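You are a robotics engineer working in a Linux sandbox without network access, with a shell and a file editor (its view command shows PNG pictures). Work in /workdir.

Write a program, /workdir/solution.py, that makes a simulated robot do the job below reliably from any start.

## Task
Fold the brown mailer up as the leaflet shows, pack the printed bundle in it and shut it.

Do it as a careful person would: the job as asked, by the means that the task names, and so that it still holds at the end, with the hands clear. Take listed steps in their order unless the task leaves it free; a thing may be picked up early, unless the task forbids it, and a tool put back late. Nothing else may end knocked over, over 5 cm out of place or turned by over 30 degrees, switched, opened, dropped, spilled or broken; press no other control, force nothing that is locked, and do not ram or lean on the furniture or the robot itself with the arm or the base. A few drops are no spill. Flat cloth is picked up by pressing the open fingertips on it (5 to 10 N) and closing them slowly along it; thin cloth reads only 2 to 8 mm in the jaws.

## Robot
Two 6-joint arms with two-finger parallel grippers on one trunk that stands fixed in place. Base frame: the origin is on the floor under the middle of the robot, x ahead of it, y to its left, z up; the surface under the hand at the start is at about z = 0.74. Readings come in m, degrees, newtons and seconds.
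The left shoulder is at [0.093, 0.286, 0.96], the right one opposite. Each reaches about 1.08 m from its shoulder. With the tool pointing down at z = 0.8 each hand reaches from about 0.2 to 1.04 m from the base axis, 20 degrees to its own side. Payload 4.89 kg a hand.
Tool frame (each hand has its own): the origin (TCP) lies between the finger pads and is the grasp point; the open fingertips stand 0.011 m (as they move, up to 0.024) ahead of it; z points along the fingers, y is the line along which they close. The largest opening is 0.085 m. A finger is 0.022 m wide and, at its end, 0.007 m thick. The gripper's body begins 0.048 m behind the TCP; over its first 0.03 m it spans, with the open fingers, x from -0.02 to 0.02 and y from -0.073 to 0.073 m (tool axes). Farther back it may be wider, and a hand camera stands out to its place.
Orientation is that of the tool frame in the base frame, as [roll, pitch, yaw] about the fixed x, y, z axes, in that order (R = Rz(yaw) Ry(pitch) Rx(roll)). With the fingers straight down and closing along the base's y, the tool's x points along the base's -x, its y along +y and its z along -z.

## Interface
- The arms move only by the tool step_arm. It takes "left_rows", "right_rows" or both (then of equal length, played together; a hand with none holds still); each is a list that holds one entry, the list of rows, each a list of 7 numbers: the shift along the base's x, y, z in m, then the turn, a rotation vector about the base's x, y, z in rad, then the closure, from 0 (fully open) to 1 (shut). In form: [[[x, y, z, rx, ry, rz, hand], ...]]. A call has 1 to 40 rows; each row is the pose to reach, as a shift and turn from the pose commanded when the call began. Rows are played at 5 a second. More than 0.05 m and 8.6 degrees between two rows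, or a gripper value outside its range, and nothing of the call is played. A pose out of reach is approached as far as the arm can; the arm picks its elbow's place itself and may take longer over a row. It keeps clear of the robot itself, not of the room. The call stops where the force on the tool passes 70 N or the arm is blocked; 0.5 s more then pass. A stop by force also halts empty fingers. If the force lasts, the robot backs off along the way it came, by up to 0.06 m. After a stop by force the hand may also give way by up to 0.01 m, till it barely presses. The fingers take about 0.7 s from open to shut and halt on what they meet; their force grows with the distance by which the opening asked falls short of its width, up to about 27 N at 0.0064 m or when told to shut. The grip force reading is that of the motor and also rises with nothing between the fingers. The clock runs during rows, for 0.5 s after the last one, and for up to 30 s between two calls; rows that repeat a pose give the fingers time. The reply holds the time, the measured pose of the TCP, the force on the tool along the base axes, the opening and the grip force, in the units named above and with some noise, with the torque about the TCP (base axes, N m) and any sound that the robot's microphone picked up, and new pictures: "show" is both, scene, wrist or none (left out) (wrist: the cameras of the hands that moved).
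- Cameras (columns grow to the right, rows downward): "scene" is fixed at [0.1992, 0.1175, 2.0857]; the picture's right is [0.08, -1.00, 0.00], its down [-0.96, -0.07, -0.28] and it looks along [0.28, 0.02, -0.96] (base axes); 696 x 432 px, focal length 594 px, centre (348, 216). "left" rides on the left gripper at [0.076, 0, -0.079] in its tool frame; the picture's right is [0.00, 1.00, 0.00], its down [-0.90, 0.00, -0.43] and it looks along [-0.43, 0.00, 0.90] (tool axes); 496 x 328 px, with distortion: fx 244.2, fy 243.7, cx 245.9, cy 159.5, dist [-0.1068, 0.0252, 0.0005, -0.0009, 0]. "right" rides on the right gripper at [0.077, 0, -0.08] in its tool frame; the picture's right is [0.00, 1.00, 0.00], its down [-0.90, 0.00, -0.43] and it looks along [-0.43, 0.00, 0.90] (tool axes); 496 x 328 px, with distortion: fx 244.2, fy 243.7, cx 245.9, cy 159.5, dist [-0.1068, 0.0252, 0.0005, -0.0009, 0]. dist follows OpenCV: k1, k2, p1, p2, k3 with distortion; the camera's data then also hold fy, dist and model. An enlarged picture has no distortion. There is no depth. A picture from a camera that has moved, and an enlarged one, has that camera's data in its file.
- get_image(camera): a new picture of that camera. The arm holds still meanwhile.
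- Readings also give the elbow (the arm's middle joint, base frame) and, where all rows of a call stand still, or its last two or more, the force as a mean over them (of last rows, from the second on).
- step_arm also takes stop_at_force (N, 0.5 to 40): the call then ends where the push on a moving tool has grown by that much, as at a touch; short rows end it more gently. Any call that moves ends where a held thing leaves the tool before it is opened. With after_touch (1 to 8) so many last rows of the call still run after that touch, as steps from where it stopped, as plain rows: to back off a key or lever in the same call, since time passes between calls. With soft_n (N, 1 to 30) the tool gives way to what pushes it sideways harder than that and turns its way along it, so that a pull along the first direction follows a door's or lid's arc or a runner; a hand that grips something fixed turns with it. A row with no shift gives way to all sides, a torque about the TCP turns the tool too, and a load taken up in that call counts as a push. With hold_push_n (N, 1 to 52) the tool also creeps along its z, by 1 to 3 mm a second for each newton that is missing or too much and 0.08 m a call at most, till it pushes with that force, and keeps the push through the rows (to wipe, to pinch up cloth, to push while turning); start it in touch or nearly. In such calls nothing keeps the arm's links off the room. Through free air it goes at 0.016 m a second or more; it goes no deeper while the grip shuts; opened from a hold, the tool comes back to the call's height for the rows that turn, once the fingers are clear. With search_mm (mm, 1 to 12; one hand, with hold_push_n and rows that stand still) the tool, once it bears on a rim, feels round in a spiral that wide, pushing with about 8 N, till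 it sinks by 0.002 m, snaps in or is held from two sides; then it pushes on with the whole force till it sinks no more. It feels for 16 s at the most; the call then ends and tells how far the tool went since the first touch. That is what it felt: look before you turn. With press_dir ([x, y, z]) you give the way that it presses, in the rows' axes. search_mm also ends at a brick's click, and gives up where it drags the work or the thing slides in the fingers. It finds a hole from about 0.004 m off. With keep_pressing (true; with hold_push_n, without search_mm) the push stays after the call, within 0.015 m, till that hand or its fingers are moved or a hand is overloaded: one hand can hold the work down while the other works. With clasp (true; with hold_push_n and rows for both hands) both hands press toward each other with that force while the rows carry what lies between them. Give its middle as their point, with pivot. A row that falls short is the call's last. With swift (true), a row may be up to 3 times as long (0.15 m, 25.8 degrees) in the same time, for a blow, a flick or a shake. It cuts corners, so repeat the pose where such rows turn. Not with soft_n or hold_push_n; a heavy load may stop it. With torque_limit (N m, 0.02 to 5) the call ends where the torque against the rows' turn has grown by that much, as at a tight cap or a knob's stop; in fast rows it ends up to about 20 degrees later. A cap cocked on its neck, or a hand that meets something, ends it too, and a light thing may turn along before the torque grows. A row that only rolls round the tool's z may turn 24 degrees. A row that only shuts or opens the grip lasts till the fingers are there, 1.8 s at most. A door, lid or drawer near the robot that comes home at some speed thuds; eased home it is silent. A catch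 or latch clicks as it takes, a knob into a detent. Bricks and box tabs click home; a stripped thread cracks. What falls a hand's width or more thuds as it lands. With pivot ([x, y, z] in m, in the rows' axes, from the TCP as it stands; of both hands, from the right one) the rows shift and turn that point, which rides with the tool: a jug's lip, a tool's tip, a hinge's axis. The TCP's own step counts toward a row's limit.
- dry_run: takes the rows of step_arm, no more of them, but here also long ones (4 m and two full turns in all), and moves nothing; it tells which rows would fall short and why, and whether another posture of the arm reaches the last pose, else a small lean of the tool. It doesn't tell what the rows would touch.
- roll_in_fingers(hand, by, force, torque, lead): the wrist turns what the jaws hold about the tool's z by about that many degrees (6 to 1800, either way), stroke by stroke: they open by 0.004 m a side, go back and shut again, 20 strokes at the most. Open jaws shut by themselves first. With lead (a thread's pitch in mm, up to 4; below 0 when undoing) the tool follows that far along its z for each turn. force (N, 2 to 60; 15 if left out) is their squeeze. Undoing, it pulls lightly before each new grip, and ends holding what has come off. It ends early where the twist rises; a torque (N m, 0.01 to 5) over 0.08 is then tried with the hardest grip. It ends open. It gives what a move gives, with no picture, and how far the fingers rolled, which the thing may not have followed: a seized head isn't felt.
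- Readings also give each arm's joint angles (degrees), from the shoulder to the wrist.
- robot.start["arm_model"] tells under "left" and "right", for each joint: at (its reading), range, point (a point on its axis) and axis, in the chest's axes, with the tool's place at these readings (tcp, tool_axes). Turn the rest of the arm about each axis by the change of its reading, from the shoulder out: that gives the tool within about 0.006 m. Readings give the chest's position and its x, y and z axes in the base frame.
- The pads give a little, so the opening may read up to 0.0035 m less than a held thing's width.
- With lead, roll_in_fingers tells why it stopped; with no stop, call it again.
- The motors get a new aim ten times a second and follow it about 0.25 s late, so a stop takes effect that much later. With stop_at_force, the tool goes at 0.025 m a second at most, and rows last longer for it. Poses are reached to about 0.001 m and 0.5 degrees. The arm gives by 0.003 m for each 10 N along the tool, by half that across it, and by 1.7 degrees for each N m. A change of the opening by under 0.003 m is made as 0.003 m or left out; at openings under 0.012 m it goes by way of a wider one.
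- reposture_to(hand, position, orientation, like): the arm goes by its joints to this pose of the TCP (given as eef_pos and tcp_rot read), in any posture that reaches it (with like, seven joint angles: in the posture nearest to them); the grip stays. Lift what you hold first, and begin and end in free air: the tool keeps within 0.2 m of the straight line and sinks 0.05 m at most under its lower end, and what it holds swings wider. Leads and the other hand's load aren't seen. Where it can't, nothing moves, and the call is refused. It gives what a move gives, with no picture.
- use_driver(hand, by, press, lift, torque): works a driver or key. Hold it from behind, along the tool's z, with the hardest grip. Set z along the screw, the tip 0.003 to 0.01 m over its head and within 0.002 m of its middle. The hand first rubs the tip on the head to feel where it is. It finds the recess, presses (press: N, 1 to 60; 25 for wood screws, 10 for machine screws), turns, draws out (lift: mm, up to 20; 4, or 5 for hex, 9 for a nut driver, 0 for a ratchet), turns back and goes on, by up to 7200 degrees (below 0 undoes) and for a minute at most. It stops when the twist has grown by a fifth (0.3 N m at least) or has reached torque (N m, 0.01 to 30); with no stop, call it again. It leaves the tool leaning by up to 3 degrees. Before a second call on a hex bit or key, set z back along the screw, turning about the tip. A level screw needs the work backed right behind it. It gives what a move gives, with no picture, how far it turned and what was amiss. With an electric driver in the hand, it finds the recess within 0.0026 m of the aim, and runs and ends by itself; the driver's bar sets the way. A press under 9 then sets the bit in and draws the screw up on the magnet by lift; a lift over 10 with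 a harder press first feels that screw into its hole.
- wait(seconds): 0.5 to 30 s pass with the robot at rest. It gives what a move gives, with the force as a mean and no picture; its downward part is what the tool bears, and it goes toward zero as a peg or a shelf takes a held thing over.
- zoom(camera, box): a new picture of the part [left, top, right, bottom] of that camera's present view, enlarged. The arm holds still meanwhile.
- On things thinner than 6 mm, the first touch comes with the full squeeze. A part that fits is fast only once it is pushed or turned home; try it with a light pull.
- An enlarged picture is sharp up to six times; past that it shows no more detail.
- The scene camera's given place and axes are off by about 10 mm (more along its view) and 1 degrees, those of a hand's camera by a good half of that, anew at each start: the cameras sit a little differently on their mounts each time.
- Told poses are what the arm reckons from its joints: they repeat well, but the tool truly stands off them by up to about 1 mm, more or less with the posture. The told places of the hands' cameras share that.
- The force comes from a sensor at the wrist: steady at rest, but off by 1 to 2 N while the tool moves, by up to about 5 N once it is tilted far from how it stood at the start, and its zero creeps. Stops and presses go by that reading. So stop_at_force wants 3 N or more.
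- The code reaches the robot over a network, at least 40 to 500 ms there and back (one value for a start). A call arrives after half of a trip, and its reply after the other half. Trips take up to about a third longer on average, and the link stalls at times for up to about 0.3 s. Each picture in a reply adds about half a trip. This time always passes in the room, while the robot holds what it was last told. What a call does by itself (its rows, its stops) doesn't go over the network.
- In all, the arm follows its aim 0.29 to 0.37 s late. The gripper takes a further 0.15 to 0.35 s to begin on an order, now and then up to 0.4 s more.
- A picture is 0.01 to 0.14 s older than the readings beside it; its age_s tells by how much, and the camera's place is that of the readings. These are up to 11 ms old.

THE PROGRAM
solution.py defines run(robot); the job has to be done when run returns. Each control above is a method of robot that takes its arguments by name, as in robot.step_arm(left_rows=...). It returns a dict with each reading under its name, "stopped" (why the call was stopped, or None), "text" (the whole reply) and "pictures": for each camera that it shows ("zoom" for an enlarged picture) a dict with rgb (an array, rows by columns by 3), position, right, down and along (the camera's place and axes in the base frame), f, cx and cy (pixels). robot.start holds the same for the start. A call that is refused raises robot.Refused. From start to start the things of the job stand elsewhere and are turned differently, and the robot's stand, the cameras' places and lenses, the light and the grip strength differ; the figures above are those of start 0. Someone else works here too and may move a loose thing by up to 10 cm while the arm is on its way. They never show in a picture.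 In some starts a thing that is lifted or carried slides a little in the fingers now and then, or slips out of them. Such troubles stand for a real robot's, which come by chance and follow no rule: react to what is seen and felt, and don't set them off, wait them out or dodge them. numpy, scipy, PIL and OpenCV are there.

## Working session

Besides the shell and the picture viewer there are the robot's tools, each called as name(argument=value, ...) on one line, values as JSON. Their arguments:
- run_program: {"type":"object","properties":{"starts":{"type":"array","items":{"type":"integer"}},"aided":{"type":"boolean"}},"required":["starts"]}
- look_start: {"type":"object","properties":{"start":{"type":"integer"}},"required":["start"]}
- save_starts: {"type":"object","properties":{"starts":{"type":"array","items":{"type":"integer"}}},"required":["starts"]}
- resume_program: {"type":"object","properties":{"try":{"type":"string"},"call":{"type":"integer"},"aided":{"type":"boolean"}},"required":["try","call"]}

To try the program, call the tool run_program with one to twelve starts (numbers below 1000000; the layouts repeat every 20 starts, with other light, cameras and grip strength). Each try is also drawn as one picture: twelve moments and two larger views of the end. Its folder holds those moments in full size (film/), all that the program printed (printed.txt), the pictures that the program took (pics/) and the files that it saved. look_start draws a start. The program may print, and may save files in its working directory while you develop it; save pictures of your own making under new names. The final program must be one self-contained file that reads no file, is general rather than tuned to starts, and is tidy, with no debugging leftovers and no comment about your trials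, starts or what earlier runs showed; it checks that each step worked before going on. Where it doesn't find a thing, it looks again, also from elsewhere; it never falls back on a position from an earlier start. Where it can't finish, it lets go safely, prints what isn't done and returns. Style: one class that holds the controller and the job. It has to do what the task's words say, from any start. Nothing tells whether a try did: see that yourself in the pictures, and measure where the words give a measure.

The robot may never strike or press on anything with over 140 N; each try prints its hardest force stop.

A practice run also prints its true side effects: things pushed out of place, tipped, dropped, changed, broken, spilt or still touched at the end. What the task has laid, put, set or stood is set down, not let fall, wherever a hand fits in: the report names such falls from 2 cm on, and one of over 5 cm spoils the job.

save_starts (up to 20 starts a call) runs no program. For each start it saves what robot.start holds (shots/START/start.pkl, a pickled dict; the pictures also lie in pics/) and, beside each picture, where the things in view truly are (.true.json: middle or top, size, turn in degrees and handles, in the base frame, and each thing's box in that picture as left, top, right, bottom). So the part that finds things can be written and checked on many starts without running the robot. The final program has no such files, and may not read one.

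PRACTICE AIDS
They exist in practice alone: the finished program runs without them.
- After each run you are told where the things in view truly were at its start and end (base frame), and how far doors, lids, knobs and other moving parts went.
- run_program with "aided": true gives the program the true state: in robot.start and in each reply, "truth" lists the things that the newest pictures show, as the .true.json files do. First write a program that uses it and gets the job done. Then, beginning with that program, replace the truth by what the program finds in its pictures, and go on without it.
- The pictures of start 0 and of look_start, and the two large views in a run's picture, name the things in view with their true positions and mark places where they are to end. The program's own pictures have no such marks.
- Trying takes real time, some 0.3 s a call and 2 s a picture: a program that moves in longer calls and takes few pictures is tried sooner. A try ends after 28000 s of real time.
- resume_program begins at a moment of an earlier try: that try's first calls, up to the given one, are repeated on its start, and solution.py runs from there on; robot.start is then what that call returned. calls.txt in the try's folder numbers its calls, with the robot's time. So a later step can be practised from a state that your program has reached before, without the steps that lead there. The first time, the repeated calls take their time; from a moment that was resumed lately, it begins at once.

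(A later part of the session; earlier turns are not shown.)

run_program(starts=[29,33,35,36,37,38,39,40], aided=true)

```text
start 29: the program ran to its end; ended at 446 s after 185 calls; force stops 0; side effects: pk box lid is still touched; picture: runs/072_start29/film.png
truly, at the start (base frame, m): brown mailer middle [0.417, 0.185, 0.741], turned -66.0 degrees; printed bundle middle [0.449, -0.151, 0.766], turned 3.0 degrees; brown mailer inside top [0.42, 0.187, 0.743], turned -66.0 degrees; brown mailer right inner wall middle [0.502, -0.01, 0.741], turned to 0.0 degrees (shut 90.0, open 0.0); brown mailer right wall top middle [0.49, 0.017, 0.741], turned to 0.0 degrees (shut 90.0, open 0.0); brown mailer right outer wall middle [0.478, 0.044, 0.741], turned to -0.0 degrees (shut 90.0, open 0.0); brown mailer right back ear middle [0.545, 0.082, 0.741], turned to 0.0 degrees (shut 90.0, open 0.0); brown mailer left lid wing middle [0.505, 0.371, 0.741], turned to 0.0 degrees (shut 90.0, open 0.0); brown mailer left back ear middle [0.428, 0.35, 0.741], turned to 0.0 degrees (shut 90.0, open 0.0); bundle board middle [0.449, -0.151, 0.743], turned -87.0 degrees; brown mailer right front ear middle [0.405, 0.021, 0.741], turned to -0.0 degrees (shut 90.0, open 0.0); brown mailer right lid wing middle [0.613, 0.124, 0.741], turned to 0.0 degrees (shut 90.0, open 0.0); brown mailer left outer wall middle [0.355, 0.327, 0.741], turned to -0.0 degrees (shut 90.0, open 0.0); brown mailer left wall top middle [0.343, 0.354, 0.741], turned to 0.0 degrees (shut 90.0, open 0.0); brown mailer lid middle [0.558, 0.247, 0.741], turned to -0.0 degrees (shut 90.0, open 0.0); brown mailer left inner wall middle [0.332, 0.38, 0.741], turned to 0.0 degrees (shut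 90.0, open 0.0)
truly, at the end (base frame, m): brown mailer middle [0.472, 0.165, 0.761], turned -100.0 degrees; printed bundle middle [0.449, -0.151, 0.766], turned 3.0 degrees; brown mailer inside top [0.477, 0.164, 0.761], turned -100.0 degrees; brown mailer left lid wing middle [0.604, 0.279, 0.826], turned to 0.2 degrees (shut 90.0, open 0.0); brown mailer lid middle [0.579, 0.146, 0.825], turned to -0.2 degrees (shut 90.0, open 0.0); brown mailer left back ear middle [0.562, 0.297, 0.76], turned to -8.8 degrees (shut 90.0, open 0.0); brown mailer left outer wall middle [0.499, 0.317, 0.761], turned to 0.1 degrees (shut 90.0, open 0.0); brown mailer back wall middle [0.535, 0.154, 0.764], turned to 75.5 degrees (shut 90.0, open 0.0); brown mailer left front ear middle [0.454, 0.317, 0.806], turned to -12.7 degrees (shut 90.0, open 0.0); brown mailer tuck flap middle [0.622, 0.139, 0.884], turned to 1.0 degrees (shut 90.0, open 0.0); brown mailer front wall middle [0.433, 0.172, 0.805], turned to 85.5 degrees (shut 90.0, open 0.0); brown mailer left wall top middle [0.505, 0.346, 0.761], turned to 0.1 degrees (shut 90.0, open 0.0); brown mailer right lid wing middle [0.556, 0.013, 0.826], turned to 0.0 degrees (shut 90.0, open 0.0); brown mailer left inner wall middle [0.51, 0.375, 0.761], turned to -0.0 degrees (shut 90.0, open 0.0); brown mailer right front ear middle [0.402, 0.03, 0.806], turned to -12.7 degrees (shut 90.0, open 0.0); brown mailer right outer wall middle [0.445, 0.014, 0.761], turned to 0.0 degrees (shut 90.0, open 0.0)
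truly, parts that move: brown mailer right inner wall turns from 90 (shut) to 0 (open) degrees: 0 at the start, 0 to 0 on the way, 0 at the end; brown mailer right wall top turns from 90 (shut) to 0 (open) degrees: 0 at the start, 0 to 0.4 on the way, 0.3 at the end; brown mailer right outer wall turns from 90 (shut) to 0 (open) degrees: -0 at the start, -0 to 3 on the way, 0 at the end; brown mailer right back ear turns from 90 (shut) to 0 (open) degrees: 0 at the start, -27.8 to 0 on the way, -9.9 at the end; brown mailer left lid wing turns from 90 (shut) to 0 (open) degrees: 0 at the start, 0 to 0.2 on the way, 0.2 at the end; brown mailer left back ear turns from 90 (shut) to 0 (open) degrees: 0 at the start, -27.8 to 0.2 on the way, -8.8 at the end; brown mailer right front ear turns from 90 (shut) to 0 (open) degrees: -0 at the start, -27.9 to -0 on the way, -12.7 at the end; brown mailer right lid wing turns from 90 (shut) to 0 (open) degrees: 0 at the start, 0 to 0 on the way, 0 at the end
survey [-0.6  0.9 -0.1] [ 447.7 -148.3    2.5   46.     0.3] =0@15 @25  moved 12 -> [444.2 194.4 -85. ] =1@35 FW156>87 =2@59 BW152> @91 BW 42/88!!  BW152> @99 BW 41/88!!  BW152> @107 BW 41/88!!  BW152> @115 BW 41/88!! Interrupted: the back wall stays at 41 degrees
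Interrupted: the mailer is not to be seen where it was
 @139 BW 64/77!!  moved 89 -> [ 392.1  190.3 -110.1] @150  moved 11 -> [445.8 195.8 -94.9]Interrupted: the mailer is not to be seen where it was
 @168  moved 64 -> [438.9 136.2 -97.5] @179  moved 9 -> [468.4 213.1 -90.7]Interrupted: the mailer is not to be seen where it was
FAIL 182 fold the back wall up

start 33: the program ran to its end; ended at 818 s after 341 calls; force stops 0; side effects: none; picture: runs/072_start33/film.png
truly, at the start (base frame, m): brown mailer middle [0.382, 0.1, 0.741], turned -73.0 degrees; printed bundle middle [0.429, -0.266, 0.766], turned -33.0 degrees; brown mailer inside top [0.386, 0.101, 0.743], turned -73.0 degrees; brown mailer tuck flap middle [0.6, 0.165, 0.741], turned to -0.0 degrees (shut 90.0, open 0.0); brown mailer left lid wing middle [0.492, 0.274, 0.741], turned to 0.0 degrees (shut 90.0, open 0.0); brown mailer lid middle [0.53, 0.144, 0.741], turned to -0.0 degrees (shut 90.0, open 0.0); bundle board middle [0.429, -0.266, 0.743], turned -123.0 degrees; brown mailer left back ear middle [0.414, 0.262, 0.741], turned to 0.0 degrees (shut 90.0, open 0.0); brown mailer back wall middle [0.457, 0.122, 0.741], turned to -0.0 degrees (shut 90.0, open 0.0); brown mailer right inner wall middle [0.443, -0.104, 0.741], turned to 0.0 degrees (shut 90.0, open 0.0); mailer leaflet middle [0.815, 0.044, 0.873], turned -82.0 degrees; brown mailer right wall top middle [0.435, -0.076, 0.741], turned to 0.0 degrees (shut 90.0, open 0.0); brown mailer right lid wing middle [0.57, 0.015, 0.741], turned to 0.0 degrees (shut 90.0, open 0.0); brown mailer right back ear middle [0.497, -0.018, 0.741], turned to 0.0 degrees (shut 90.0, open 0.0); brown mailer right outer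 wall middle [0.426, -0.048, 0.741], turned to -0.0 degrees (shut 90.0, open 0.0); brown mailer left outer wall middle [0.338, 0.247, 0.741], turned to -0.0 degrees (shut 90.0, open 0.0)
truly, at the end (base frame, m): brown mailer left wall top middle [0.477, 0.321, 0.794], turned to 94.7 degrees (shut 90.0, open 0.0); brown mailer right wall top middle [0.47, 0.073, 0.794], turned to 94.7 degrees (shut 90.0, open 0.0); brown mailer left outer wall middle [0.477, 0.325, 0.768], turned to 89.5 degrees (shut 90.0, open 0.0); brown mailer left lid wing middle [0.477, 0.314, 0.773], turned to 88.8 degrees (shut 90.0, open 0.0); brown mailer right outer wall middle [0.47, 0.07, 0.768], turned to 89.5 degrees (shut 90.0, open 0.0); brown mailer right lid wing middle [0.471, 0.081, 0.773], turned to 88.8 degrees (shut 90.0, open 0.0); brown mailer left inner wall middle [0.477, 0.318, 0.768], turned to 84.5 degrees (shut 90.0, open 0.0); brown mailer right inner wall middle [0.47, 0.077, 0.768], turned to 84.5 degrees (shut 90.0, open 0.0); brown mailer lid middle [0.474, 0.197, 0.792], turned to 91.3 degrees (shut 90.0, open 0.0); brown mailer back wall middle [0.524, 0.196, 0.768], turned to 91.3 degrees (shut 90.0, open 0.0); brown mailer front wall middle [0.421, 0.199, 0.768], turned to 89.1 degrees (shut 90.0, open 0.0); brown mailer tuck flap middle [0.424, 0.199, 0.767], turned to 88.2 degrees (shut 90.0, open 0.0); bundle board middle [0.429, -0.266, 0.743], turned -123.0 degrees; mailer leaflet middle [0.815, 0.044, 0.873], turned -82.0 degrees
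truly, parts that move: brown mailer tuck flap turns from 90 (shut) to 0 (open) degrees: -0 at the start, -0 to 143.1 on the way, 88.2 at the end; brown mailer left lid wing turns from 90 (shut) to 0 (open) degrees: 0 at the start, -1.5 to 144 on the way, 88.8 at the end; brown mailer lid turns from 90 (shut) to 0 (open) degrees: -0 at the start, -1 to 91.3 on the way, 91.3 at the end; brown mailer left back ear turns from 90 (shut) to 0 (open) degrees: 0 at the start, -27.8 to 153.2 on the way, 89.5 at the end; brown mailer back wall turns from 90 (shut) to 0 (open) degrees: -0 at the start, -0 to 147.9 on the way, 91.3 at the end; brown mailer right inner wall turns from 90 (shut) to 0 (open) degrees: 0 at the start, 0 to 110.1 on the way, 84.5 at the end; brown mailer right wall top turns from 90 (shut) to 0 (open) degrees: 0 at the start, 0 to 99.3 on the way, 94.7 at the end; brown mailer right lid wing turns from 90 (shut) to 0 (open) degrees: 0 at the start, -0.3 to 142.2 on the way, 88.8 at the end
survey [ 0.2 -0.1  0.1] [ 429.  -264.3  147.    46.     0.3] =0@15 @25  moved 11 -> [415.3 178.1 -88.3] =1@25 FW156>87 =2@49 BW152>88 =3@83 =4@93 @96 -13-13 @101 -13-13 RBE160>91 RFE160>93 =5@118 @121 -13-13 @127 -13-13 LBE160>91 LFE160>93 =6@144 *[189] click =7@193 *[226] click =8@230 @241 bundle [463.8 -40.   56.4] err [2.1 2.7 0.  0. ] 0.37  @251 bundle [ -0.9 -29.7   0.9] err [ 2.3 -0.5  0.5 -2.2] 0.44  @260 bundle [-1.4 -1.9  0.1] err [ 0.5 -0.1  0.5  0. ] 0.34  =9@260 LLW146>82 =10@278 RLW146>82 =11@294 TF150>83 =12@318 @325  moved 7 -> [472.7 197.2 -91. ] =13@341

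start 35: the program ran to its end; ended at 755 s after 340 calls; force stops 0; side effects: none; picture: runs/072_start35/film.png
truly, at the start (base frame, m): brown mailer middle [0.403, 0.218, 0.741], turned -109.0 degrees; printed bundle middle [0.387, -0.189, 0.766], turned 153.0 degrees; brown mailer inside top [0.407, 0.217, 0.743], turned -109.0 degrees; brown mailer right lid wing middle [0.507, 0.041, 0.741], turned to 0.0 degrees (shut 90.0, open 0.0); brown mailer left inner wall middle [0.47, 0.42, 0.741], turned to 0.0 degrees (shut 90.0, open 0.0); brown mailer left back ear middle [0.522, 0.332, 0.741], turned to 0.0 degrees (shut 90.0, open 0.0); brown mailer left wall top middle [0.461, 0.392, 0.741], turned to 0.0 degrees (shut 90.0, open 0.0); brown mailer left outer wall middle [0.452, 0.364, 0.741], turned to -0.0 degrees (shut 90.0, open 0.0); brown mailer left lid wing middle [0.593, 0.297, 0.741], turned to 0.0 degrees (shut 90.0, open 0.0); brown mailer tuck flap middle [0.618, 0.146, 0.741], turned to -0.0 degrees (shut 90.0, open 0.0); mailer leaflet middle [0.772, 0.196, 0.873], turned -91.0 degrees; brown mailer left front ear middle [0.377, 0.381, 0.741], turned to -0.0 degrees (shut 90.0, open 0.0); brown mailer right back ear middle [0.429, 0.055, 0.741], turned to 0.0 degrees (shut 90.0, open 0.0); bundle board middle [0.387, -0.189, 0.743], turned 63.0 degrees; brown mailer lid middle [0.549, 0.169, 0.741], turned to -0.0 degrees (shut 90.0, open 0.0); brown mailer back wall middle [0.477, 0.193, 0.741], turned to -0.0 degrees (shut 90.0, open 0.0)
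truly, at the end (base frame, m): brown mailer right wall top middle [0.469, 0.073, 0.794], turned to 94.5 degrees (shut 90.0, open 0.0); brown mailer left wall top middle [0.476, 0.321, 0.794], turned to 94.7 degrees (shut 90.0, open 0.0); brown mailer right lid wing middle [0.47, 0.081, 0.773], turned to 88.8 degrees (shut 90.0, open 0.0); brown mailer right outer wall middle [0.469, 0.07, 0.768], turned to 89.5 degrees (shut 90.0, open 0.0); brown mailer left outer wall middle [0.476, 0.325, 0.768], turned to 89.5 degrees (shut 90.0, open 0.0); brown mailer left lid wing middle [0.476, 0.314, 0.773], turned to 88.8 degrees (shut 90.0, open 0.0); brown mailer right inner wall middle [0.469, 0.077, 0.768], turned to 84.7 degrees (shut 90.0, open 0.0); brown mailer left inner wall middle [0.476, 0.318, 0.768], turned to 84.5 degrees (shut 90.0, open 0.0); brown mailer lid middle [0.473, 0.197, 0.792], turned to 91.2 degrees (shut 90.0, open 0.0); brown mailer back wall middle [0.523, 0.196, 0.768], turned to 91.2 degrees (shut 90.0, open 0.0); brown mailer front wall middle [0.421, 0.199, 0.768], turned to 89.2 degrees (shut 90.0, open 0.0); brown mailer tuck flap middle [0.424, 0.199, 0.767], turned to 88.3 degrees (shut 90.0, open 0.0); bundle board middle [0.387, -0.189, 0.743], turned 63.0 degrees; mailer leaflet middle [0.772, 0.196, 0.873], turned -91.0 degrees
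truly, parts that move: brown mailer right lid wing turns from 90 (shut) to 0 (open) degrees: 0 at the start, 0 to 142.4 on the way, 88.8 at the end; brown mailer left inner wall turns from 90 (shut) to 0 (open) degrees: 0 at the start, -16.3 to 110.1 on the way, 84.5 at the end; brown mailer left back ear turns from 90 (shut) to 0 (open) degrees: 0 at the start, -27.8 to 154.3 on the way, 89.5 at the end; brown mailer left wall top turns from 90 (shut) to 0 (open) degrees: 0 at the start, -12.5 to 99 on the way, 94.7 at the end; brown mailer left outer wall turns from 90 (shut) to 0 (open) degrees: -0 at the start, -0 to 90.5 on the way, 89.5 at the end; brown mailer left lid wing turns from 90 (shut) to 0 (open) degrees: 0 at the start, -1.1 to 145.4 on the way, 88.8 at the end; brown mailer tuck flap turns from 90 (shut) to 0 (open) degrees: -0 at the start, -0.3 to 143.3 on the way, 88.3 at the end; brown mailer left front ear turns from 90 (shut) to 0 (open) degrees: -0 at the start, -25.8 to 152.8 on the way, 89.4 at the end
survey [-0.2 -0.5 -0. ] [ 388.  -188.4  153.    46.     0.2] =0@15 @25  moved 9 -> [410.4 201.1 -93.5] =1@25 FW156>86 =2@48 BW152>88 =3@81 =4@91 @94 -11-13 @99 -11-13 RBE160>90 RFE160>92 =5@116 @119 -11-13 @125 -11-13 LBE160>92 LFE160>91 =6@142 *[187] click =7@191 *[226] click =8@230 @260 bundle [-0.6 -3.3 -0. ] err [ 2.  -0.4  0.   0. ] 0.34  =9@260 LLW146>82 =10@277 RLW146>82 =11@293 TF150>83 =12@317 =13@340

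start 36: the program ran to its end; ended at 703 s after 356 calls; force stops 0; side effects: none; picture: runs/072_start36/film.png
truly, at the start (base frame, m): brown mailer middle [0.432, 0.26, 0.741], turned -99.0 degrees; printed bundle middle [0.437, -0.132, 0.766], turned -28.0 degrees; brown mailer inside top [0.436, 0.26, 0.743], turned -99.0 degrees; brown mailer left inner wall middle [0.464, 0.471, 0.741], turned to 0.0 degrees (shut 90.0, open 0.0); brown mailer left wall top middle [0.459, 0.442, 0.741], turned to 0.0 degrees (shut 90.0, open 0.0); brown mailer left outer wall middle [0.455, 0.413, 0.741], turned to -0.0 degrees (shut 90.0, open 0.0); brown mailer left front ear middle [0.378, 0.416, 0.741], turned to -0.0 degrees (shut 90.0, open 0.0); brown mailer left back ear middle [0.529, 0.394, 0.741], turned to 0.0 degrees (shut 90.0, open 0.0); brown mailer left lid wing middle [0.606, 0.371, 0.741], turned to 0.0 degrees (shut 90.0, open 0.0); brown mailer right lid wing middle [0.565, 0.104, 0.741], turned to 0.0 degrees (shut 90.0, open 0.0); brown mailer right back ear middle [0.486, 0.104, 0.741], turned to 0.0 degrees (shut 90.0, open 0.0); brown mailer front wall middle [0.355, 0.272, 0.741], turned to 0.0 degrees (shut 90.0, open 0.0); brown mailer back wall middle [0.509, 0.249, 0.741], turned to -0.0 degrees (shut 90.0, open 0.0); brown mailer right inner wall middle [0.401, 0.05, 0.741], turned to 0.0 degrees (shut 90.0, open 0.0); bundle board middle [0.437, -0.132, 0.743], turned -118.0 degrees; brown mailer right wall top middle [0.405, 0.079, 0.741], turned to 0.0 degrees (shut 90.0, open 0.0)
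truly, at the end (base frame, m): brown mailer left wall top middle [0.476, 0.388, 0.794], turned to 94.8 degrees (shut 90.0, open 0.0); brown mailer right wall top middle [0.476, 0.139, 0.794], turned to 94.3 degrees (shut 90.0, open 0.0); brown mailer left outer wall middle [0.476, 0.391, 0.768], turned to 89.5 degrees (shut 90.0, open 0.0); brown mailer left lid wing middle [0.476, 0.38, 0.773], turned to 88.8 degrees (shut 90.0, open 0.0); brown mailer right outer wall middle [0.476, 0.136, 0.768], turned to 89.5 degrees (shut 90.0, open 0.0); brown mailer right lid wing middle [0.477, 0.147, 0.773], turned to 88.8 degrees (shut 90.0, open 0.0); brown mailer left inner wall middle [0.476, 0.384, 0.768], turned to 84.4 degrees (shut 90.0, open 0.0); brown mailer right inner wall middle [0.476, 0.143, 0.768], turned to 84.9 degrees (shut 90.0, open 0.0); brown mailer lid middle [0.476, 0.264, 0.792], turned to 91.2 degrees (shut 90.0, open 0.0); brown mailer back wall middle [0.527, 0.264, 0.768], turned to 91.3 degrees (shut 90.0, open 0.0); bundle board middle [0.437, -0.132, 0.743], turned -118.0 degrees; brown mailer front wall middle [0.424, 0.263, 0.768], turned to 89.2 degrees (shut 90.0, open 0.0); brown mailer tuck flap middle [0.427, 0.263, 0.767], turned to 88.3 degrees (shut 90.0, open 0.0); mailer leaflet middle [0.823, 0.278, 0.873], turned -89.0 degrees
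truly, parts that move: brown mailer left inner wall turns from 90 (shut) to 0 (open) degrees: 0 at the start, -17 to 109.2 on the way, 84.4 at the end; brown mailer left wall top turns from 90 (shut) to 0 (open) degrees: 0 at the start, -13.9 to 98.9 on the way, 94.8 at the end; brown mailer left outer wall turns from 90 (shut) to 0 (open) degrees: -0 at the start, -0 to 90.5 on the way, 89.5 at the end; brown mailer left front ear turns from 90 (shut) to 0 (open) degrees: -0 at the start, -27.6 to 152.7 on the way, 89.4 at the end; brown mailer left back ear turns from 90 (shut) to 0 (open) degrees: 0 at the start, -27.8 to 154 on the way, 89.5 at the end; brown mailer left lid wing turns from 90 (shut) to 0 (open) degrees: 0 at the start, -1.1 to 143.7 on the way, 88.8 at the end; brown mailer right lid wing turns from 90 (shut) to 0 (open) degrees: 0 at the start, -0.1 to 145.7 on the way, 88.8 at the end; brown mailer right back ear turns from 90 (shut) to 0 (open) degrees: 0 at the start, -27.8 to 151.2 on the way, 89.4 at the end
survey [ 1.1 -0.3 -0.2] [ 437.1 -131.2  152.    46.     0.2] =0@15 @25  moved 9 -> [459.7 211.2 -91.1] =1@25 FW156>86 =2@49 BW152>88 =3@83 =4@103 @106 -13-13 @111 -13-13 RBE160>90 RFE160>94 =5@128 @131 -13-13 @137 -12-13 LBE160>92 LFE160>90 =6@154 *[198] click =7@202 *[234] click =8@238 @268 bundle [ 1.4 -3.3  0.4] err [0.4 0.4 0.5 0. ] 0.31  =9@268 LLW146>82 =10@285 RLW146>80 RLW153>86 =11@309 TF150>81 =12@333 @340  moved 6 -> [477.1 263.  -89. ] =13@356

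start 37: the program ran to its end; ended at 720 s after 345 calls; force stops 0; side effects: none; picture: runs/072_start37/film.png
truly, at the start (base frame, m): brown mailer middle [0.437, 0.148, 0.741], turned -120.0 degrees; printed bundle middle [0.426, -0.189, 0.766], turned -16.0 degrees; brown mailer inside top [0.441, 0.146, 0.743], turned -120.0 degrees; mailer leaflet middle [0.814, 0.206, 0.873], turned -83.0 degrees; brown mailer left inner wall middle [0.545, 0.332, 0.741], turned to 0.0 degrees (shut 90.0, open 0.0); brown mailer left wall top middle [0.53, 0.307, 0.741], turned to 0.0 degrees (shut 90.0, open 0.0); bundle board middle [0.426, -0.189, 0.743], turned -106.0 degrees; brown mailer right lid wing middle [0.503, -0.047, 0.741], turned to 0.0 degrees (shut 90.0, open 0.0); brown mailer left back ear middle [0.577, 0.235, 0.741], turned to 0.0 degrees (shut 90.0, open 0.0); brown mailer left outer wall middle [0.515, 0.281, 0.741], turned to -0.0 degrees (shut 90.0, open 0.0); brown mailer tuck flap middle [0.633, 0.033, 0.741], turned to -0.0 degrees (shut 90.0, open 0.0); brown mailer left lid wing middle [0.64, 0.186, 0.741], turned to 0.0 degrees (shut 90.0, open 0.0); brown mailer left front ear middle [0.445, 0.313, 0.741], turned to -0.0 degrees (shut 90.0, open 0.0); brown mailer lid middle [0.571, 0.07, 0.741], turned to -0.0 degrees (shut 90.0, open 0.0); brown mailer right back ear middle [0.429, -0.017, 0.741], turned to 0.0 degrees (shut 90.0, open 0.0)
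truly, at the end (base frame, m): brown mailer right wall top middle [0.452, 0.072, 0.794], turned to 93.9 degrees (shut 90.0, open 0.0); brown mailer left wall top middle [0.461, 0.321, 0.794], turned to 94.8 degrees (shut 90.0, open 0.0); brown mailer right lid wing middle [0.453, 0.08, 0.774], turned to 88.8 degrees (shut 90.0, open 0.0); brown mailer right outer wall middle [0.452, 0.069, 0.768], turned to 89.5 degrees (shut 90.0, open 0.0); brown mailer left lid wing middle [0.462, 0.313, 0.774], turned to 88.8 degrees (shut 90.0, open 0.0); brown mailer left outer wall middle [0.461, 0.324, 0.768], turned to 89.5 degrees (shut 90.0, open 0.0); brown mailer right inner wall middle [0.452, 0.076, 0.768], turned to 85.3 degrees (shut 90.0, open 0.0); brown mailer left inner wall middle [0.461, 0.317, 0.768], turned to 84.4 degrees (shut 90.0, open 0.0); brown mailer lid middle [0.457, 0.196, 0.793], turned to 91.0 degrees (shut 90.0, open 0.0); bundle board middle [0.426, -0.189, 0.743], turned -106.0 degrees; brown mailer back wall middle [0.508, 0.195, 0.768], turned to 91.2 degrees (shut 90.0, open 0.0); brown mailer tuck flap middle [0.408, 0.198, 0.767], turned to 88.5 degrees (shut 90.0, open 0.0); brown mailer front wall middle [0.405, 0.198, 0.768], turned to 89.3 degrees (shut 90.0, open 0.0); mailer leaflet middle [0.814, 0.206, 0.873], turned -83.0 degrees
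truly, parts that move: brown mailer left inner wall turns from 90 (shut) to 0 (open) degrees: 0 at the start, -17.6 to 109.3 on the way, 84.4 at the end; brown mailer left wall top turns from 90 (shut) to 0 (open) degrees: 0 at the start, -12.8 to 98.8 on the way, 94.8 at the end; brown mailer right lid wing turns from 90 (shut) to 0 (open) degrees: 0 at the start, 0 to 148.1 on the way, 88.8 at the end; brown mailer left back ear turns from 90 (shut) to 0 (open) degrees: 0 at the start, -27.8 to 154.5 on the way, 89.4 at the end; brown mailer left outer wall turns from 90 (shut) to 0 (open) degrees: -0 at the start, -0 to 90.5 on the way, 89.5 at the end; brown mailer tuck flap turns from 90 (shut) to 0 (open) degrees: -0 at the start, -1.6 to 140.7 on the way, 88.5 at the end; brown mailer left lid wing turns from 90 (shut) to 0 (open) degrees: 0 at the start, -1.1 to 144.5 on the way, 88.8 at the end; brown mailer left front ear turns from 90 (shut) to 0 (open) degrees: -0 at the start, -27.9 to 152.4 on the way, 89.4 at the end
survey [ 0.1 -0.2  0.2] [ 427.4 -187.5  164.5   46.     0.3] =0@15 @25  moved 12 -> [445.3 193.8 -95.7] =1@35 FW156>87 =2@59 BW152>88 =3@93 =4@93 @96 -13-13 @101 -13-13 RBE160>90 RFE160>93 =5@118 @121 -13-13 @127 -13-13 LBE160>92 LFE160>91 =6@144 *[188] click =7@192 *[224] click =8@228 @258 bundle [ 0.7 -4.7 -0. ] err [ 1.2  0.1 -0.5  0. ] 0.35  =9@258 LLW146>82 =10@275 RLW146>79 RLW156>87 =11@298 TF150>81 =12@322 @329  moved 6 -> [455.4 197.5 -90.7] =13@345

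start 38: the program ran to its end; ended at 320 s after 161 calls; force stops 0; side effects: pk box lid is still touched; picture: runs/072_start38/film.png
truly, at the start (base frame, m): brown mailer middle [0.387, 0.219, 0.741], turned -105.0 degrees; printed bundle middle [0.44, -0.156, 0.766], turned 150.0 degrees; brown mailer inside top [0.391, 0.218, 0.743], turned -105.0 degrees; brown mailer left inner wall middle [0.44, 0.425, 0.741], turned to 0.0 degrees (shut 90.0, open 0.0); brown mailer left wall top middle [0.433, 0.397, 0.741], turned to 0.0 degrees (shut 90.0, open 0.0); brown mailer left back ear middle [0.498, 0.341, 0.741], turned to 0.0 degrees (shut 90.0, open 0.0); brown mailer left lid wing middle [0.571, 0.311, 0.741], turned to 0.0 degrees (shut 90.0, open 0.0); brown mailer left outer wall middle [0.425, 0.368, 0.741], turned to -0.0 degrees (shut 90.0, open 0.0); brown mailer right lid wing middle [0.503, 0.049, 0.741], turned to 0.0 degrees (shut 90.0, open 0.0); brown mailer left front ear middle [0.349, 0.38, 0.741], turned to -0.0 degrees (shut 90.0, open 0.0); brown mailer right back ear middle [0.424, 0.058, 0.741], turned to 0.0 degrees (shut 90.0, open 0.0); brown mailer tuck flap middle [0.607, 0.162, 0.741], turned to -0.0 degrees (shut 90.0, open 0.0); brown mailer lid middle [0.536, 0.18, 0.741], turned to -0.0 degrees (shut 90.0, open 0.0); mailer leaflet middle [0.781, 0.188, 0.873], turned -80.0 degrees; bundle board middle [0.44, -0.156, 0.743], turned 60.0 degrees; brown mailer back wall middle [0.462, 0.199, 0.741], turned to -0.0 degrees (shut 90.0, open 0.0)
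truly, at the end (base frame, m): brown mailer middle [0.475, 0.194, 0.761], turned -101.0 degrees; printed bundle middle [0.44, -0.156, 0.766], turned 150.0 degrees; brown mailer inside top [0.479, 0.193, 0.761], turned -101.0 degrees; brown mailer left lid wing middle [0.607, 0.306, 0.826], turned to 0.1 degrees (shut 90.0, open 0.0); brown mailer lid middle [0.581, 0.174, 0.825], turned to -0.4 degrees (shut 90.0, open 0.0); brown mailer left back ear middle [0.567, 0.325, 0.76], turned to -8.8 degrees (shut 90.0, open 0.0); brown mailer back wall middle [0.537, 0.182, 0.764], turned to 75.4 degrees (shut 90.0, open 0.0); brown mailer left outer wall middle [0.504, 0.345, 0.761], turned to 0.1 degrees (shut 90.0, open 0.0); brown mailer left front ear middle [0.458, 0.346, 0.805], turned to -11.7 degrees (shut 90.0, open 0.0); brown mailer tuck flap middle [0.623, 0.166, 0.884], turned to 1.2 degrees (shut 90.0, open 0.0); brown mailer front wall middle [0.435, 0.202, 0.805], turned to 85.8 degrees (shut 90.0, open 0.0); brown mailer left wall top middle [0.509, 0.375, 0.761], turned to 0.1 degrees (shut 90.0, open 0.0); brown mailer right lid wing middle [0.556, 0.041, 0.826], turned to 0.0 degrees (shut 90.0, open 0.0); brown mailer left inner wall middle [0.515, 0.403, 0.761], turned to -0.0 degrees (shut 90.0, open 0.0); brown mailer right front ear middle [0.403, 0.059, 0.805], turned to -11.7 degrees (shut 90.0, open 0.0); brown mailer right outer wall middle [0.445, 0.043, 0.761], turned to 0.0 degrees (shut 90.0, open 0.0)
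truly, parts that move: brown mailer left inner wall turns from 90 (shut) to 0 (open) degrees: 0 at the start, 0 to 0 on the way, -0 at the end; brown mailer left wall top turns from 90 (shut) to 0 (open) degrees: 0 at the start, 0 to 0.1 on the way, 0.1 at the end; brown mailer left back ear turns from 90 (shut) to 0 (open) degrees: 0 at the start, -28.6 to 0.1 on the way, -8.8 at the end; brown mailer left lid wing turns from 90 (shut) to 0 (open) degrees: 0 at the start, 0 to 0.1 on the way, 0.1 at the end; brown mailer left outer wall turns from 90 (shut) to 0 (open) degrees: -0 at the start, -0 to 2.7 on the way, 0.1 at the end; brown mailer right lid wing turns from 90 (shut) to 0 (open) degrees: 0 at the start, 0 to 0 on the way, 0 at the end; brown mailer left front ear turns from 90 (shut) to 0 (open) degrees: -0 at the start, -26.6 to -0 on the way, -11.7 at the end; brown mailer right back ear turns from 90 (shut) to 0 (open) degrees: 0 at the start, -28.6 to 0.1 on the way, -10.1 at the end
survey [-0.2  0.4 -0.3] [ 438.1 -154.5  150.5   46.     0.3] =0@15 @25  moved 6 -> [398.3 199.7 -92.3] =1@25 FW156>87 =2@49 BW152>Interrupted: the mailer is not to be seen where it was
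 @97  moved 6 -> [462.9 240.2 -90.7]Interrupted: the mailer is not to be seen where it was
 @115  moved 87 -> [ 396.2  214.9 -110.9] @126  moved 13 -> [459.4 240.5 -93.4]Interrupted: the mailer is not to be seen where it was
 @144  moved 56 -> [ 471.2  194.3 -104.6]Interrupted: the mailer is not to be seen where it was
FAIL 158 fold the back wall up

start 39: the program ran to its end; ended at 783 s after 348 calls; force stops 0; side effects: none; picture: runs/072_start39/film.png
truly, at the start (base frame, m): brown mailer middle [0.337, 0.202, 0.741], turned -106.0 degrees; printed bundle middle [0.485, -0.169, 0.766], turned 44.0 degrees; brown mailer inside top [0.341, 0.201, 0.743], turned -106.0 degrees; brown mailer left inner wall middle [0.397, 0.406, 0.741], turned to 0.0 degrees (shut 90.0, open 0.0); brown mailer left wall top middle [0.389, 0.378, 0.741], turned to 0.0 degrees (shut 90.0, open 0.0); brown mailer left outer wall middle [0.381, 0.35, 0.741], turned to -0.0 degrees (shut 90.0, open 0.0); brown mailer left back ear middle [0.452, 0.32, 0.741], turned to 0.0 degrees (shut 90.0, open 0.0); bundle board middle [0.485, -0.169, 0.743], turned -46.0 degrees; mailer leaflet middle [0.758, 0.137, 0.873], turned -88.0 degrees; brown mailer left lid wing middle [0.524, 0.288, 0.741], turned to 0.0 degrees (shut 90.0, open 0.0); brown mailer left front ear middle [0.305, 0.364, 0.741], turned to -0.0 degrees (shut 90.0, open 0.0); brown mailer right lid wing middle [0.448, 0.028, 0.741], turned to 0.0 degrees (shut 90.0, open 0.0); brown mailer tuck flap middle [0.555, 0.138, 0.741], turned to -0.0 degrees (shut 90.0, open 0.0); brown mailer back wall middle [0.412, 0.18, 0.741], turned to -0.0 degrees (shut 90.0, open 0.0); brown mailer lid middle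 [0.485, 0.158, 0.741], turned to -0.0 degrees (shut 90.0, open 0.0); brown mailer right back ear middle [0.369, 0.04, 0.741], turned to 0.0 degrees (shut 90.0, open 0.0)
truly, at the end (base frame, m): brown mailer right wall top middle [0.473, 0.138, 0.794], turned to 94.8 degrees (shut 90.0, open 0.0); brown mailer left wall top middle [0.472, 0.386, 0.794], turned to 94.8 degrees (shut 90.0, open 0.0); brown mailer right outer wall middle [0.473, 0.134, 0.768], turned to 89.5 degrees (shut 90.0, open 0.0); brown mailer right lid wing middle [0.473, 0.146, 0.773], turned to 88.8 degrees (shut 90.0, open 0.0); brown mailer left outer wall middle [0.472, 0.389, 0.768], turned to 89.5 degrees (shut 90.0, open 0.0); brown mailer left lid wing middle [0.473, 0.378, 0.773], turned to 88.8 degrees (shut 90.0, open 0.0); brown mailer right inner wall middle [0.473, 0.142, 0.768], turned to 84.4 degrees (shut 90.0, open 0.0); brown mailer left inner wall middle [0.472, 0.382, 0.768], turned to 84.4 degrees (shut 90.0, open 0.0); brown mailer lid middle [0.473, 0.262, 0.792], turned to 91.2 degrees (shut 90.0, open 0.0); brown mailer back wall middle [0.523, 0.262, 0.768], turned to 91.2 degrees (shut 90.0, open 0.0); brown mailer tuck flap middle [0.424, 0.262, 0.767], turned to 88.3 degrees (shut 90.0, open 0.0); brown mailer front wall middle [0.421, 0.262, 0.768], turned to 89.3 degrees (shut 90.0, open 0.0); bundle board middle [0.485, -0.169, 0.743], turned -46.0 degrees; mailer leaflet middle [0.758, 0.137, 0.873], turned -88.0 degrees
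truly, parts that move: brown mailer left inner wall turns from 90 (shut) to 0 (open) degrees: 0 at the start, -17.2 to 110 on the way, 84.4 at the end; brown mailer left wall top turns from 90 (shut) to 0 (open) degrees: 0 at the start, -13.2 to 99.2 on the way, 94.8 at the end; brown mailer left outer wall turns from 90 (shut) to 0 (open) degrees: -0 at the start, -0 to 90.5 on the way, 89.5 at the end; brown mailer left back ear turns from 90 (shut) to 0 (open) degrees: 0 at the start, -27.8 to 152.7 on the way, 89.4 at the end; brown mailer left lid wing turns from 90 (shut) to 0 (open) degrees: 0 at the start, -1 to 144.6 on the way, 88.8 at the end; brown mailer left front ear turns from 90 (shut) to 0 (open) degrees: -0 at the start, -27.9 to 153.1 on the way, 89.4 at the end; brown mailer right lid wing turns from 90 (shut) to 0 (open) degrees: 0 at the start, -0.3 to 141.4 on the way, 88.8 at the end; brown mailer tuck flap turns from 90 (shut) to 0 (open) degrees: -0 at the start, -0.2 to 142.2 on the way, 88.3 at the end
survey [ 0.3  0.5 -0.1] [ 483.2 -167.1   43.5   46.     0.3] =0@15 @25  moved 13 -> [385.3 191.3 -93.6] =1@25 FW156>87 =2@49 BW152>88 =3@82 @92  moved 8 -> [463.3 253.6 -90.5] =4@102 @105 -13-13 @110 -13-13 RBE160>91 RFE160>94 =5@127 @130 -13-13 @136 -13-13 LBE160>91 LFE160>91 =6@153 *[197] click =7@201 *[234] click =8@238 @259 bundle [ -2.2 -28.7  -0.5] err [-2.7  1.3  0.  -2.6] 0.41  @268 bundle [ 2.1 -1.2 -0.1] err [-0.6  0.8  0.5  0. ] 0.32  =9@268 LLW146>83 =10@285 RLW146>81 =11@301 TF150>82 =12@325 =13@348

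start 40: the program ran to its end; ended at 811 s after 390 calls; force stops 3, the hardest at 103 N; side effects: none; picture: runs/072_start40/film.png
truly, at the start (base frame, m): brown mailer middle [0.491, 0.186, 0.741], turned -111.0 degrees; printed bundle middle [0.544, -0.158, 0.766], turned 76.0 degrees; brown mailer inside top [0.495, 0.185, 0.743], turned -111.0 degrees; bundle board middle [0.544, -0.158, 0.743], turned -14.0 degrees; brown mailer right lid wing middle [0.586, 0.004, 0.741], turned to 0.0 degrees (shut 90.0, open 0.0); brown mailer right back ear middle [0.509, 0.022, 0.741], turned to 0.0 degrees (shut 90.0, open 0.0); brown mailer left inner wall middle [0.569, 0.384, 0.741], turned to 0.0 degrees (shut 90.0, open 0.0); brown mailer right inner wall middle [0.413, -0.012, 0.741], turned to 0.0 degrees (shut 90.0, open 0.0); brown mailer right wall top middle [0.424, 0.015, 0.741], turned to 0.0 degrees (shut 90.0, open 0.0); brown mailer left wall top middle [0.558, 0.357, 0.741], turned to 0.0 degrees (shut 90.0, open 0.0); brown mailer right outer wall middle [0.435, 0.043, 0.741], turned to -0.0 degrees (shut 90.0, open 0.0); brown mailer left back ear middle [0.616, 0.294, 0.741], turned to 0.0 degrees (shut 90.0, open 0.0); brown mailer left outer wall middle [0.547, 0.33, 0.741], turned to -0.0 degrees (shut 90.0, open 0.0); brown mailer left lid wing middle [0.685, 0.255, 0.741], turned to 0.0 degrees (shut 90.0, open 0.0); brown mailer left front ear middle [0.473, 0.35, 0.741], turned to -0.0 degrees (shut 90.0, open 0.0); brown mailer lid middle [0.635, 0.13, 0.741], turned to -0.0 degrees (shut 90.0, open 0.0)
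truly, at the end (base frame, m): brown mailer middle [0.545, 0.277, 0.741], turned -108.0 degrees; printed bundle middle [0.527, 0.279, 0.763], turned 77.0 degrees; brown mailer inside top [0.548, 0.276, 0.743], turned -108.0 degrees; brown mailer right lid wing middle [0.529, 0.157, 0.84], turned to 80.0 degrees (shut 90.0, open 0.0); brown mailer right wall top middle [0.506, 0.159, 0.794], turned to 94.2 degrees (shut 90.0, open 0.0); brown mailer left lid wing middle [0.602, 0.381, 0.84], turned to 87.1 degrees (shut 90.0, open 0.0); brown mailer left wall top middle [0.584, 0.395, 0.794], turned to 94.0 degrees (shut 90.0, open 0.0); brown mailer right outer wall middle [0.505, 0.156, 0.768], turned to 89.5 degrees (shut 90.0, open 0.0); brown mailer right inner wall middle [0.507, 0.163, 0.768], turned to 85.0 degrees (shut 90.0, open 0.0); brown mailer tuck flap middle [0.551, 0.275, 0.89], turned to 82.0 degrees (shut 90.0, open 0.0); brown mailer left outer wall middle [0.585, 0.398, 0.768], turned to 89.5 degrees (shut 90.0, open 0.0); brown mailer left inner wall middle [0.582, 0.391, 0.768], turned to 85.2 degrees (shut 90.0, open 0.0); brown mailer lid middle [0.584, 0.264, 0.843], turned to 13.4 degrees (shut 90.0, open 0.0); brown mailer front wall middle [0.496, 0.293, 0.768], turned to 90.1 degrees (shut 90.0, open 0.0); brown mailer back wall middle [0.594, 0.261, 0.768], turned to 89.3 degrees (shut 90.0, open 0.0); bundle board middle [0.544, -0.158, 0.743], turned -14.0 degrees
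truly, parts that move: brown mailer right lid wing turns from 90 (shut) to 0 (open) degrees: 0 at the start, 0 to 140.4 on the way, 80 at the end; brown mailer right back ear turns from 90 (shut) to 0 (open) degrees: 0 at the start, -27.8 to 149.8 on the way, 89.4 at the end; brown mailer left inner wall turns from 90 (shut) to 0 (open) degrees: 0 at the start, -17.3 to 109.6 on the way, 85.2 at the end; brown mailer right inner wall turns from 90 (shut) to 0 (open) degrees: 0 at the start, 0 to 109.7 on the way, 85 at the end; brown mailer right wall top turns from 90 (shut) to 0 (open) degrees: 0 at the start, 0 to 99.2 on the way, 94.2 at the end; brown mailer left wall top turns from 90 (shut) to 0 (open) degrees: 0 at the start, -13.1 to 99.1 on the way, 94 at the end; brown mailer right outer wall turns from 90 (shut) to 0 (open) degrees: -0 at the start, -0 to 90.4 on the way, 89.5 at the end; brown mailer left back ear turns from 90 (shut) to 0 (open) degrees: 0 at the start, -27.8 to 153.7 on the way, 89.4 at the end
survey [-0.4 -0.6  0.1] [ 543.8 -157.7   76.    46.     0.3] =0@15 @25  moved 9 -> [472.  225.7 -93.7] =1@25 FW156>86 =2@49 BW152>88 =3@83 =4@103 @106 -11-14 @111 -11-14 RBE160>89 RFE160>91 =5@128 @131 -11-13 @137 -11-13 LBE160>92 LFE160>91 =6@154 *[198] click =7@202 *[236] click =8@240 @270 bundle [ 0.7 -3.3 -0.6] err [ 2.1 -0.3 -0.5  0. ] 0.31  =9@270 LLW146>82 LLW153>87 =10@295 RLW146>80 =11@311 TF150>82 =12@335 *[340] stopped in row 25 (left hand): the force on the tool passed its limit at 73 N (the readings are from after the stop)Interrupted: an arm was stopped (stopped in row 25 (left hand): the force on the tool passed its limit at 73 N (the readings are from after the stop); the commanded pose is now the measured one)
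 @345  moved 9 -> [461.8 287.2 -87.9] @349 L 91/12!!  *[350] stopped in row 6 (left hand): the force on the tool passed its limit at 103 N (the readings are from after the stop)Interrupted: an arm was stopped (stopped in row 6 (left hand): the force on the tool passed its limit at 103 N (the readings are from after the stop); the commanded pose is now the measured one)
 @355 TF 88/82!!  moved 17 -> [476.  290.7 -90.8] @359 L 89/13!!  *[360] stopped in row 6 (left hand): the force on the tool passed its limit at 100 N (the readings are from after the stop)Interrupted: an arm was stopped (stopped in row 6 (left hand): the force on the tool passed its limit at 100 N (the readings are from after the stop); the commanded pose is now the measured one)
 @365 TF 108/82!!  moved 16 -> [488.6 293.4 -94.3] @369 TF 108/82!!  @376 TF 108/82!!  moved 26 -> [494.6 284.8 -89.7] @379 L 87/11!! TF 108/82!!  @387 TF 104/82!!  moved 63 -> [ 543.5  277.1 -108.3]Interrupted: the lid has sprung open
FAIL 387 shut the lid
```

```bash
cd /workdir; cat dev/show.py dev/off.py dev/ev.py; ls runs/072_start29 runs/072_start38 | head -80
```

```text
"show.py RUN n[:cam] ... : logged pictures with the model at the true angles"
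import sys; sys.path.insert(0,'/workdir/dev')
from off import *
run=os.path.basename(glob.glob(f'/workdir/runs/{sys.argv[1]}*')[0]); Ls={L['n']:L for L in looks(run)}; ims=[]
for a in sys.argv[2:]:
    n,_,c=a.partition(':'); L=Ls[int(n)]; s=job(); s.known=dict(L['after'])
    if not os.environ.get('EST'): s.known.update(tang(L))
    for p in pics(s,L):
        if not c or p['camera'][0]==c:
            im=draw(s,p,k=float(os.environ.get('K',1.4))); cv2.putText(im,f"{n} {p['camera']}",(4,14),0,.5,(0,255,255),1); ims.append(im)
sheet(ims,int(os.environ.get('C',2)))
"offline helpers: load logged looks, draw the model"
import sys,pickle,glob,time,types,os
src=''.join(open(f'/workdir/src/{n}.py').read() for n in ('1head','2arms','3eyes','4job'))+'\nSTATE=None\n'+open('/workdir/dev/aid.py').read()
exec(compile(src,'sol','exec'),globals())
class R0: Refused=Exception; start=pickle.load(open('/workdir/shots/4/start.pkl','rb'))
def job():
    return MailerJob(R0())
def pics(s,L):
    out=[]
    for p in L['shots']:
        s.reading=p['reading']; out.append(MailerJob.picture(s,p['camera'],{**p,'rgb':cv2.imdecode(p['png'],1)}))
    return out
def looks(run): return [pickle.load(open(f,'rb')) for f in sorted(glob.glob(f'/workdir/runs/{run}/look*.pkl'))]
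def uv(s,p,P):
    h,w=p['rgb'].shape[:2]; g=np.dstack(np.meshgrid(np.arange(w),np.arange(h))).astype('f4')
    return s.read_at({**p,'layers':g},P[None])[0]
def draw(s,p,k=2,mask=True):
    im=p['rgb'][...,::-1].astype(float); im=np.clip(im*min(2,125/im.mean()),0,255).astype('uint8'); im=cv2.resize(im,None,fx=k,fy=k,interpolation=cv2.INTER_CUBIC)
    got=[]; o=s.read_at
    def spy(pic,pts):
        got.append(pts); return o(pic,pts)
    s.read_at=spy; own,mo,ma=s.edges(p,1); del s.read_at
    if len(own):
        line=got[-2]; Q=uv(s,p,line[:,line.shape[1]//2])
        for q,m in zip(Q,ma.max(1)):
            if np.isfinite(q).all(): cv2.circle(im,(int((q[0]+.5)*k),int((q[1]+.5)*k)),1,(0,255,0) if m>.3 else (0,0,255),-1)
    return im
def sheet(ims,cols=2,f='/workdir/dev/a.png'):
    h=max(i.shape[0] for i in ims); w=max(i.shape[1] for i in ims)
    ims=[cv2.copyMakeBorder(i,0,h-i.shape[0],0,w-i.shape[1],0) for i in ims]
    while len(ims)%cols: ims.append(ims[0]*0)
    cv2.imwrite(f,np.vstack([np.hstack(ims[i:i+cols]) for i in range(0,len(ims),cols)]))
def tpose(L): return true_pose({k:L['truth'][k] for k in L['fresh']})
def tang(L): return {n:L['truth'][n]['now'] for n in NAMES[1:] if n in L['fresh']}
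"ev.py [-v] run...: refit the logged looks offline"
from off import *
import multiprocessing as mp
V='-v' in sys.argv
def one(a):
    run,f=a; L=pickle.load(open(f,'rb'))
    if L['tag']!='look' or L['anywhere']: return
    s=job(); P=pics(s,L)[:2]; T=tang(L); p=tpose(L); s.side=L['side']
    if p is None: return
    s.known=dict(L['before'])
    if np.abs((s.pose()-p)*(1,1,2)).max()>12: return
    a=s.fit(P,L['ranges']); e=s.pose()-p; e[:2]=turn('z',-p[2]).apply([*e[:2],0])[:2]
    return run,L['n'],e,{n:(s.known[n]-T[n],T[n]) for n in L['ranges'] if n in T},a,0
if __name__=='__main__':
    R=[r for r in mp.Pool(2).map(one,[(os.path.basename(d),f) for run in sys.argv[1:] if run!='-v' for d in sorted(glob.glob(f'/workdir/runs/{run}*')) for f in sorted(glob.glob(d+'/look*.pkl'))]) if r]
    E=np.array([r[2] for r in R]); A=np.array([r[4] for r in R]); D=np.array([v[0] for r in R for v in r[3].values()])
    for run,n,e,d,a,h in R:
        if V or np.abs(e*(1,1,2)).max()>2.2 or a<.62 or any(abs(v[0])>3.5 for v in d.values()): print(run,n,'H' if h else ' ',e,*[f'{short(k)} {v[1]:.0f}{v[0]:+.0f}' for k,v in d.items()],'a%.2f'%a)
    print(len(R),'rms',*np.round(np.sqrt((E**2).mean(0)),2),'angles %.2f'%np.sqrt((np.minimum(D**2,100)).mean()),'agree %.2f min %.2f'%(A.mean(),A.min()))
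runs/072_start29:
calls.txt
film
film.png
hist.json
look015.pkl
look018.pkl
look025.pkl
look028.pkl
look035.pkl
look038.pkl
look043.pkl
look058.pkl
look062.pkl
look067.pkl
look078.pkl
look083.pkl
look091.pkl
look099.pkl
look107.pkl
look115.pkl
look120.pkl
look124.pkl
look131.pkl
look134.pkl
look139.pkl
look143.pkl
look150.pkl
look153.pkl
look160.pkl
look163.pkl
look168.pkl
look172.pkl
look179.pkl
look182.pkl
pics
printed.txt
solution.py

runs/072_start38:
calls.txt
film
film.png
hist.json
look015.pkl
look018.pkl
look025.pkl
look028.pkl
look033.pkl
look048.pkl
look052.pkl
look056.pkl
look067.pkl
look073.pkl
look081.pkl
look086.pkl
look090.pkl
look097.pkl
look100.pkl
look107.pkl
look110.pkl
look115.pkl
look119.pkl
look126.pkl
look129.pkl
look136.pkl
look139.pkl
look144.pkl
look148.pkl
look155.pkl
look158.pkl
pics
printed.txt
solution.py
```

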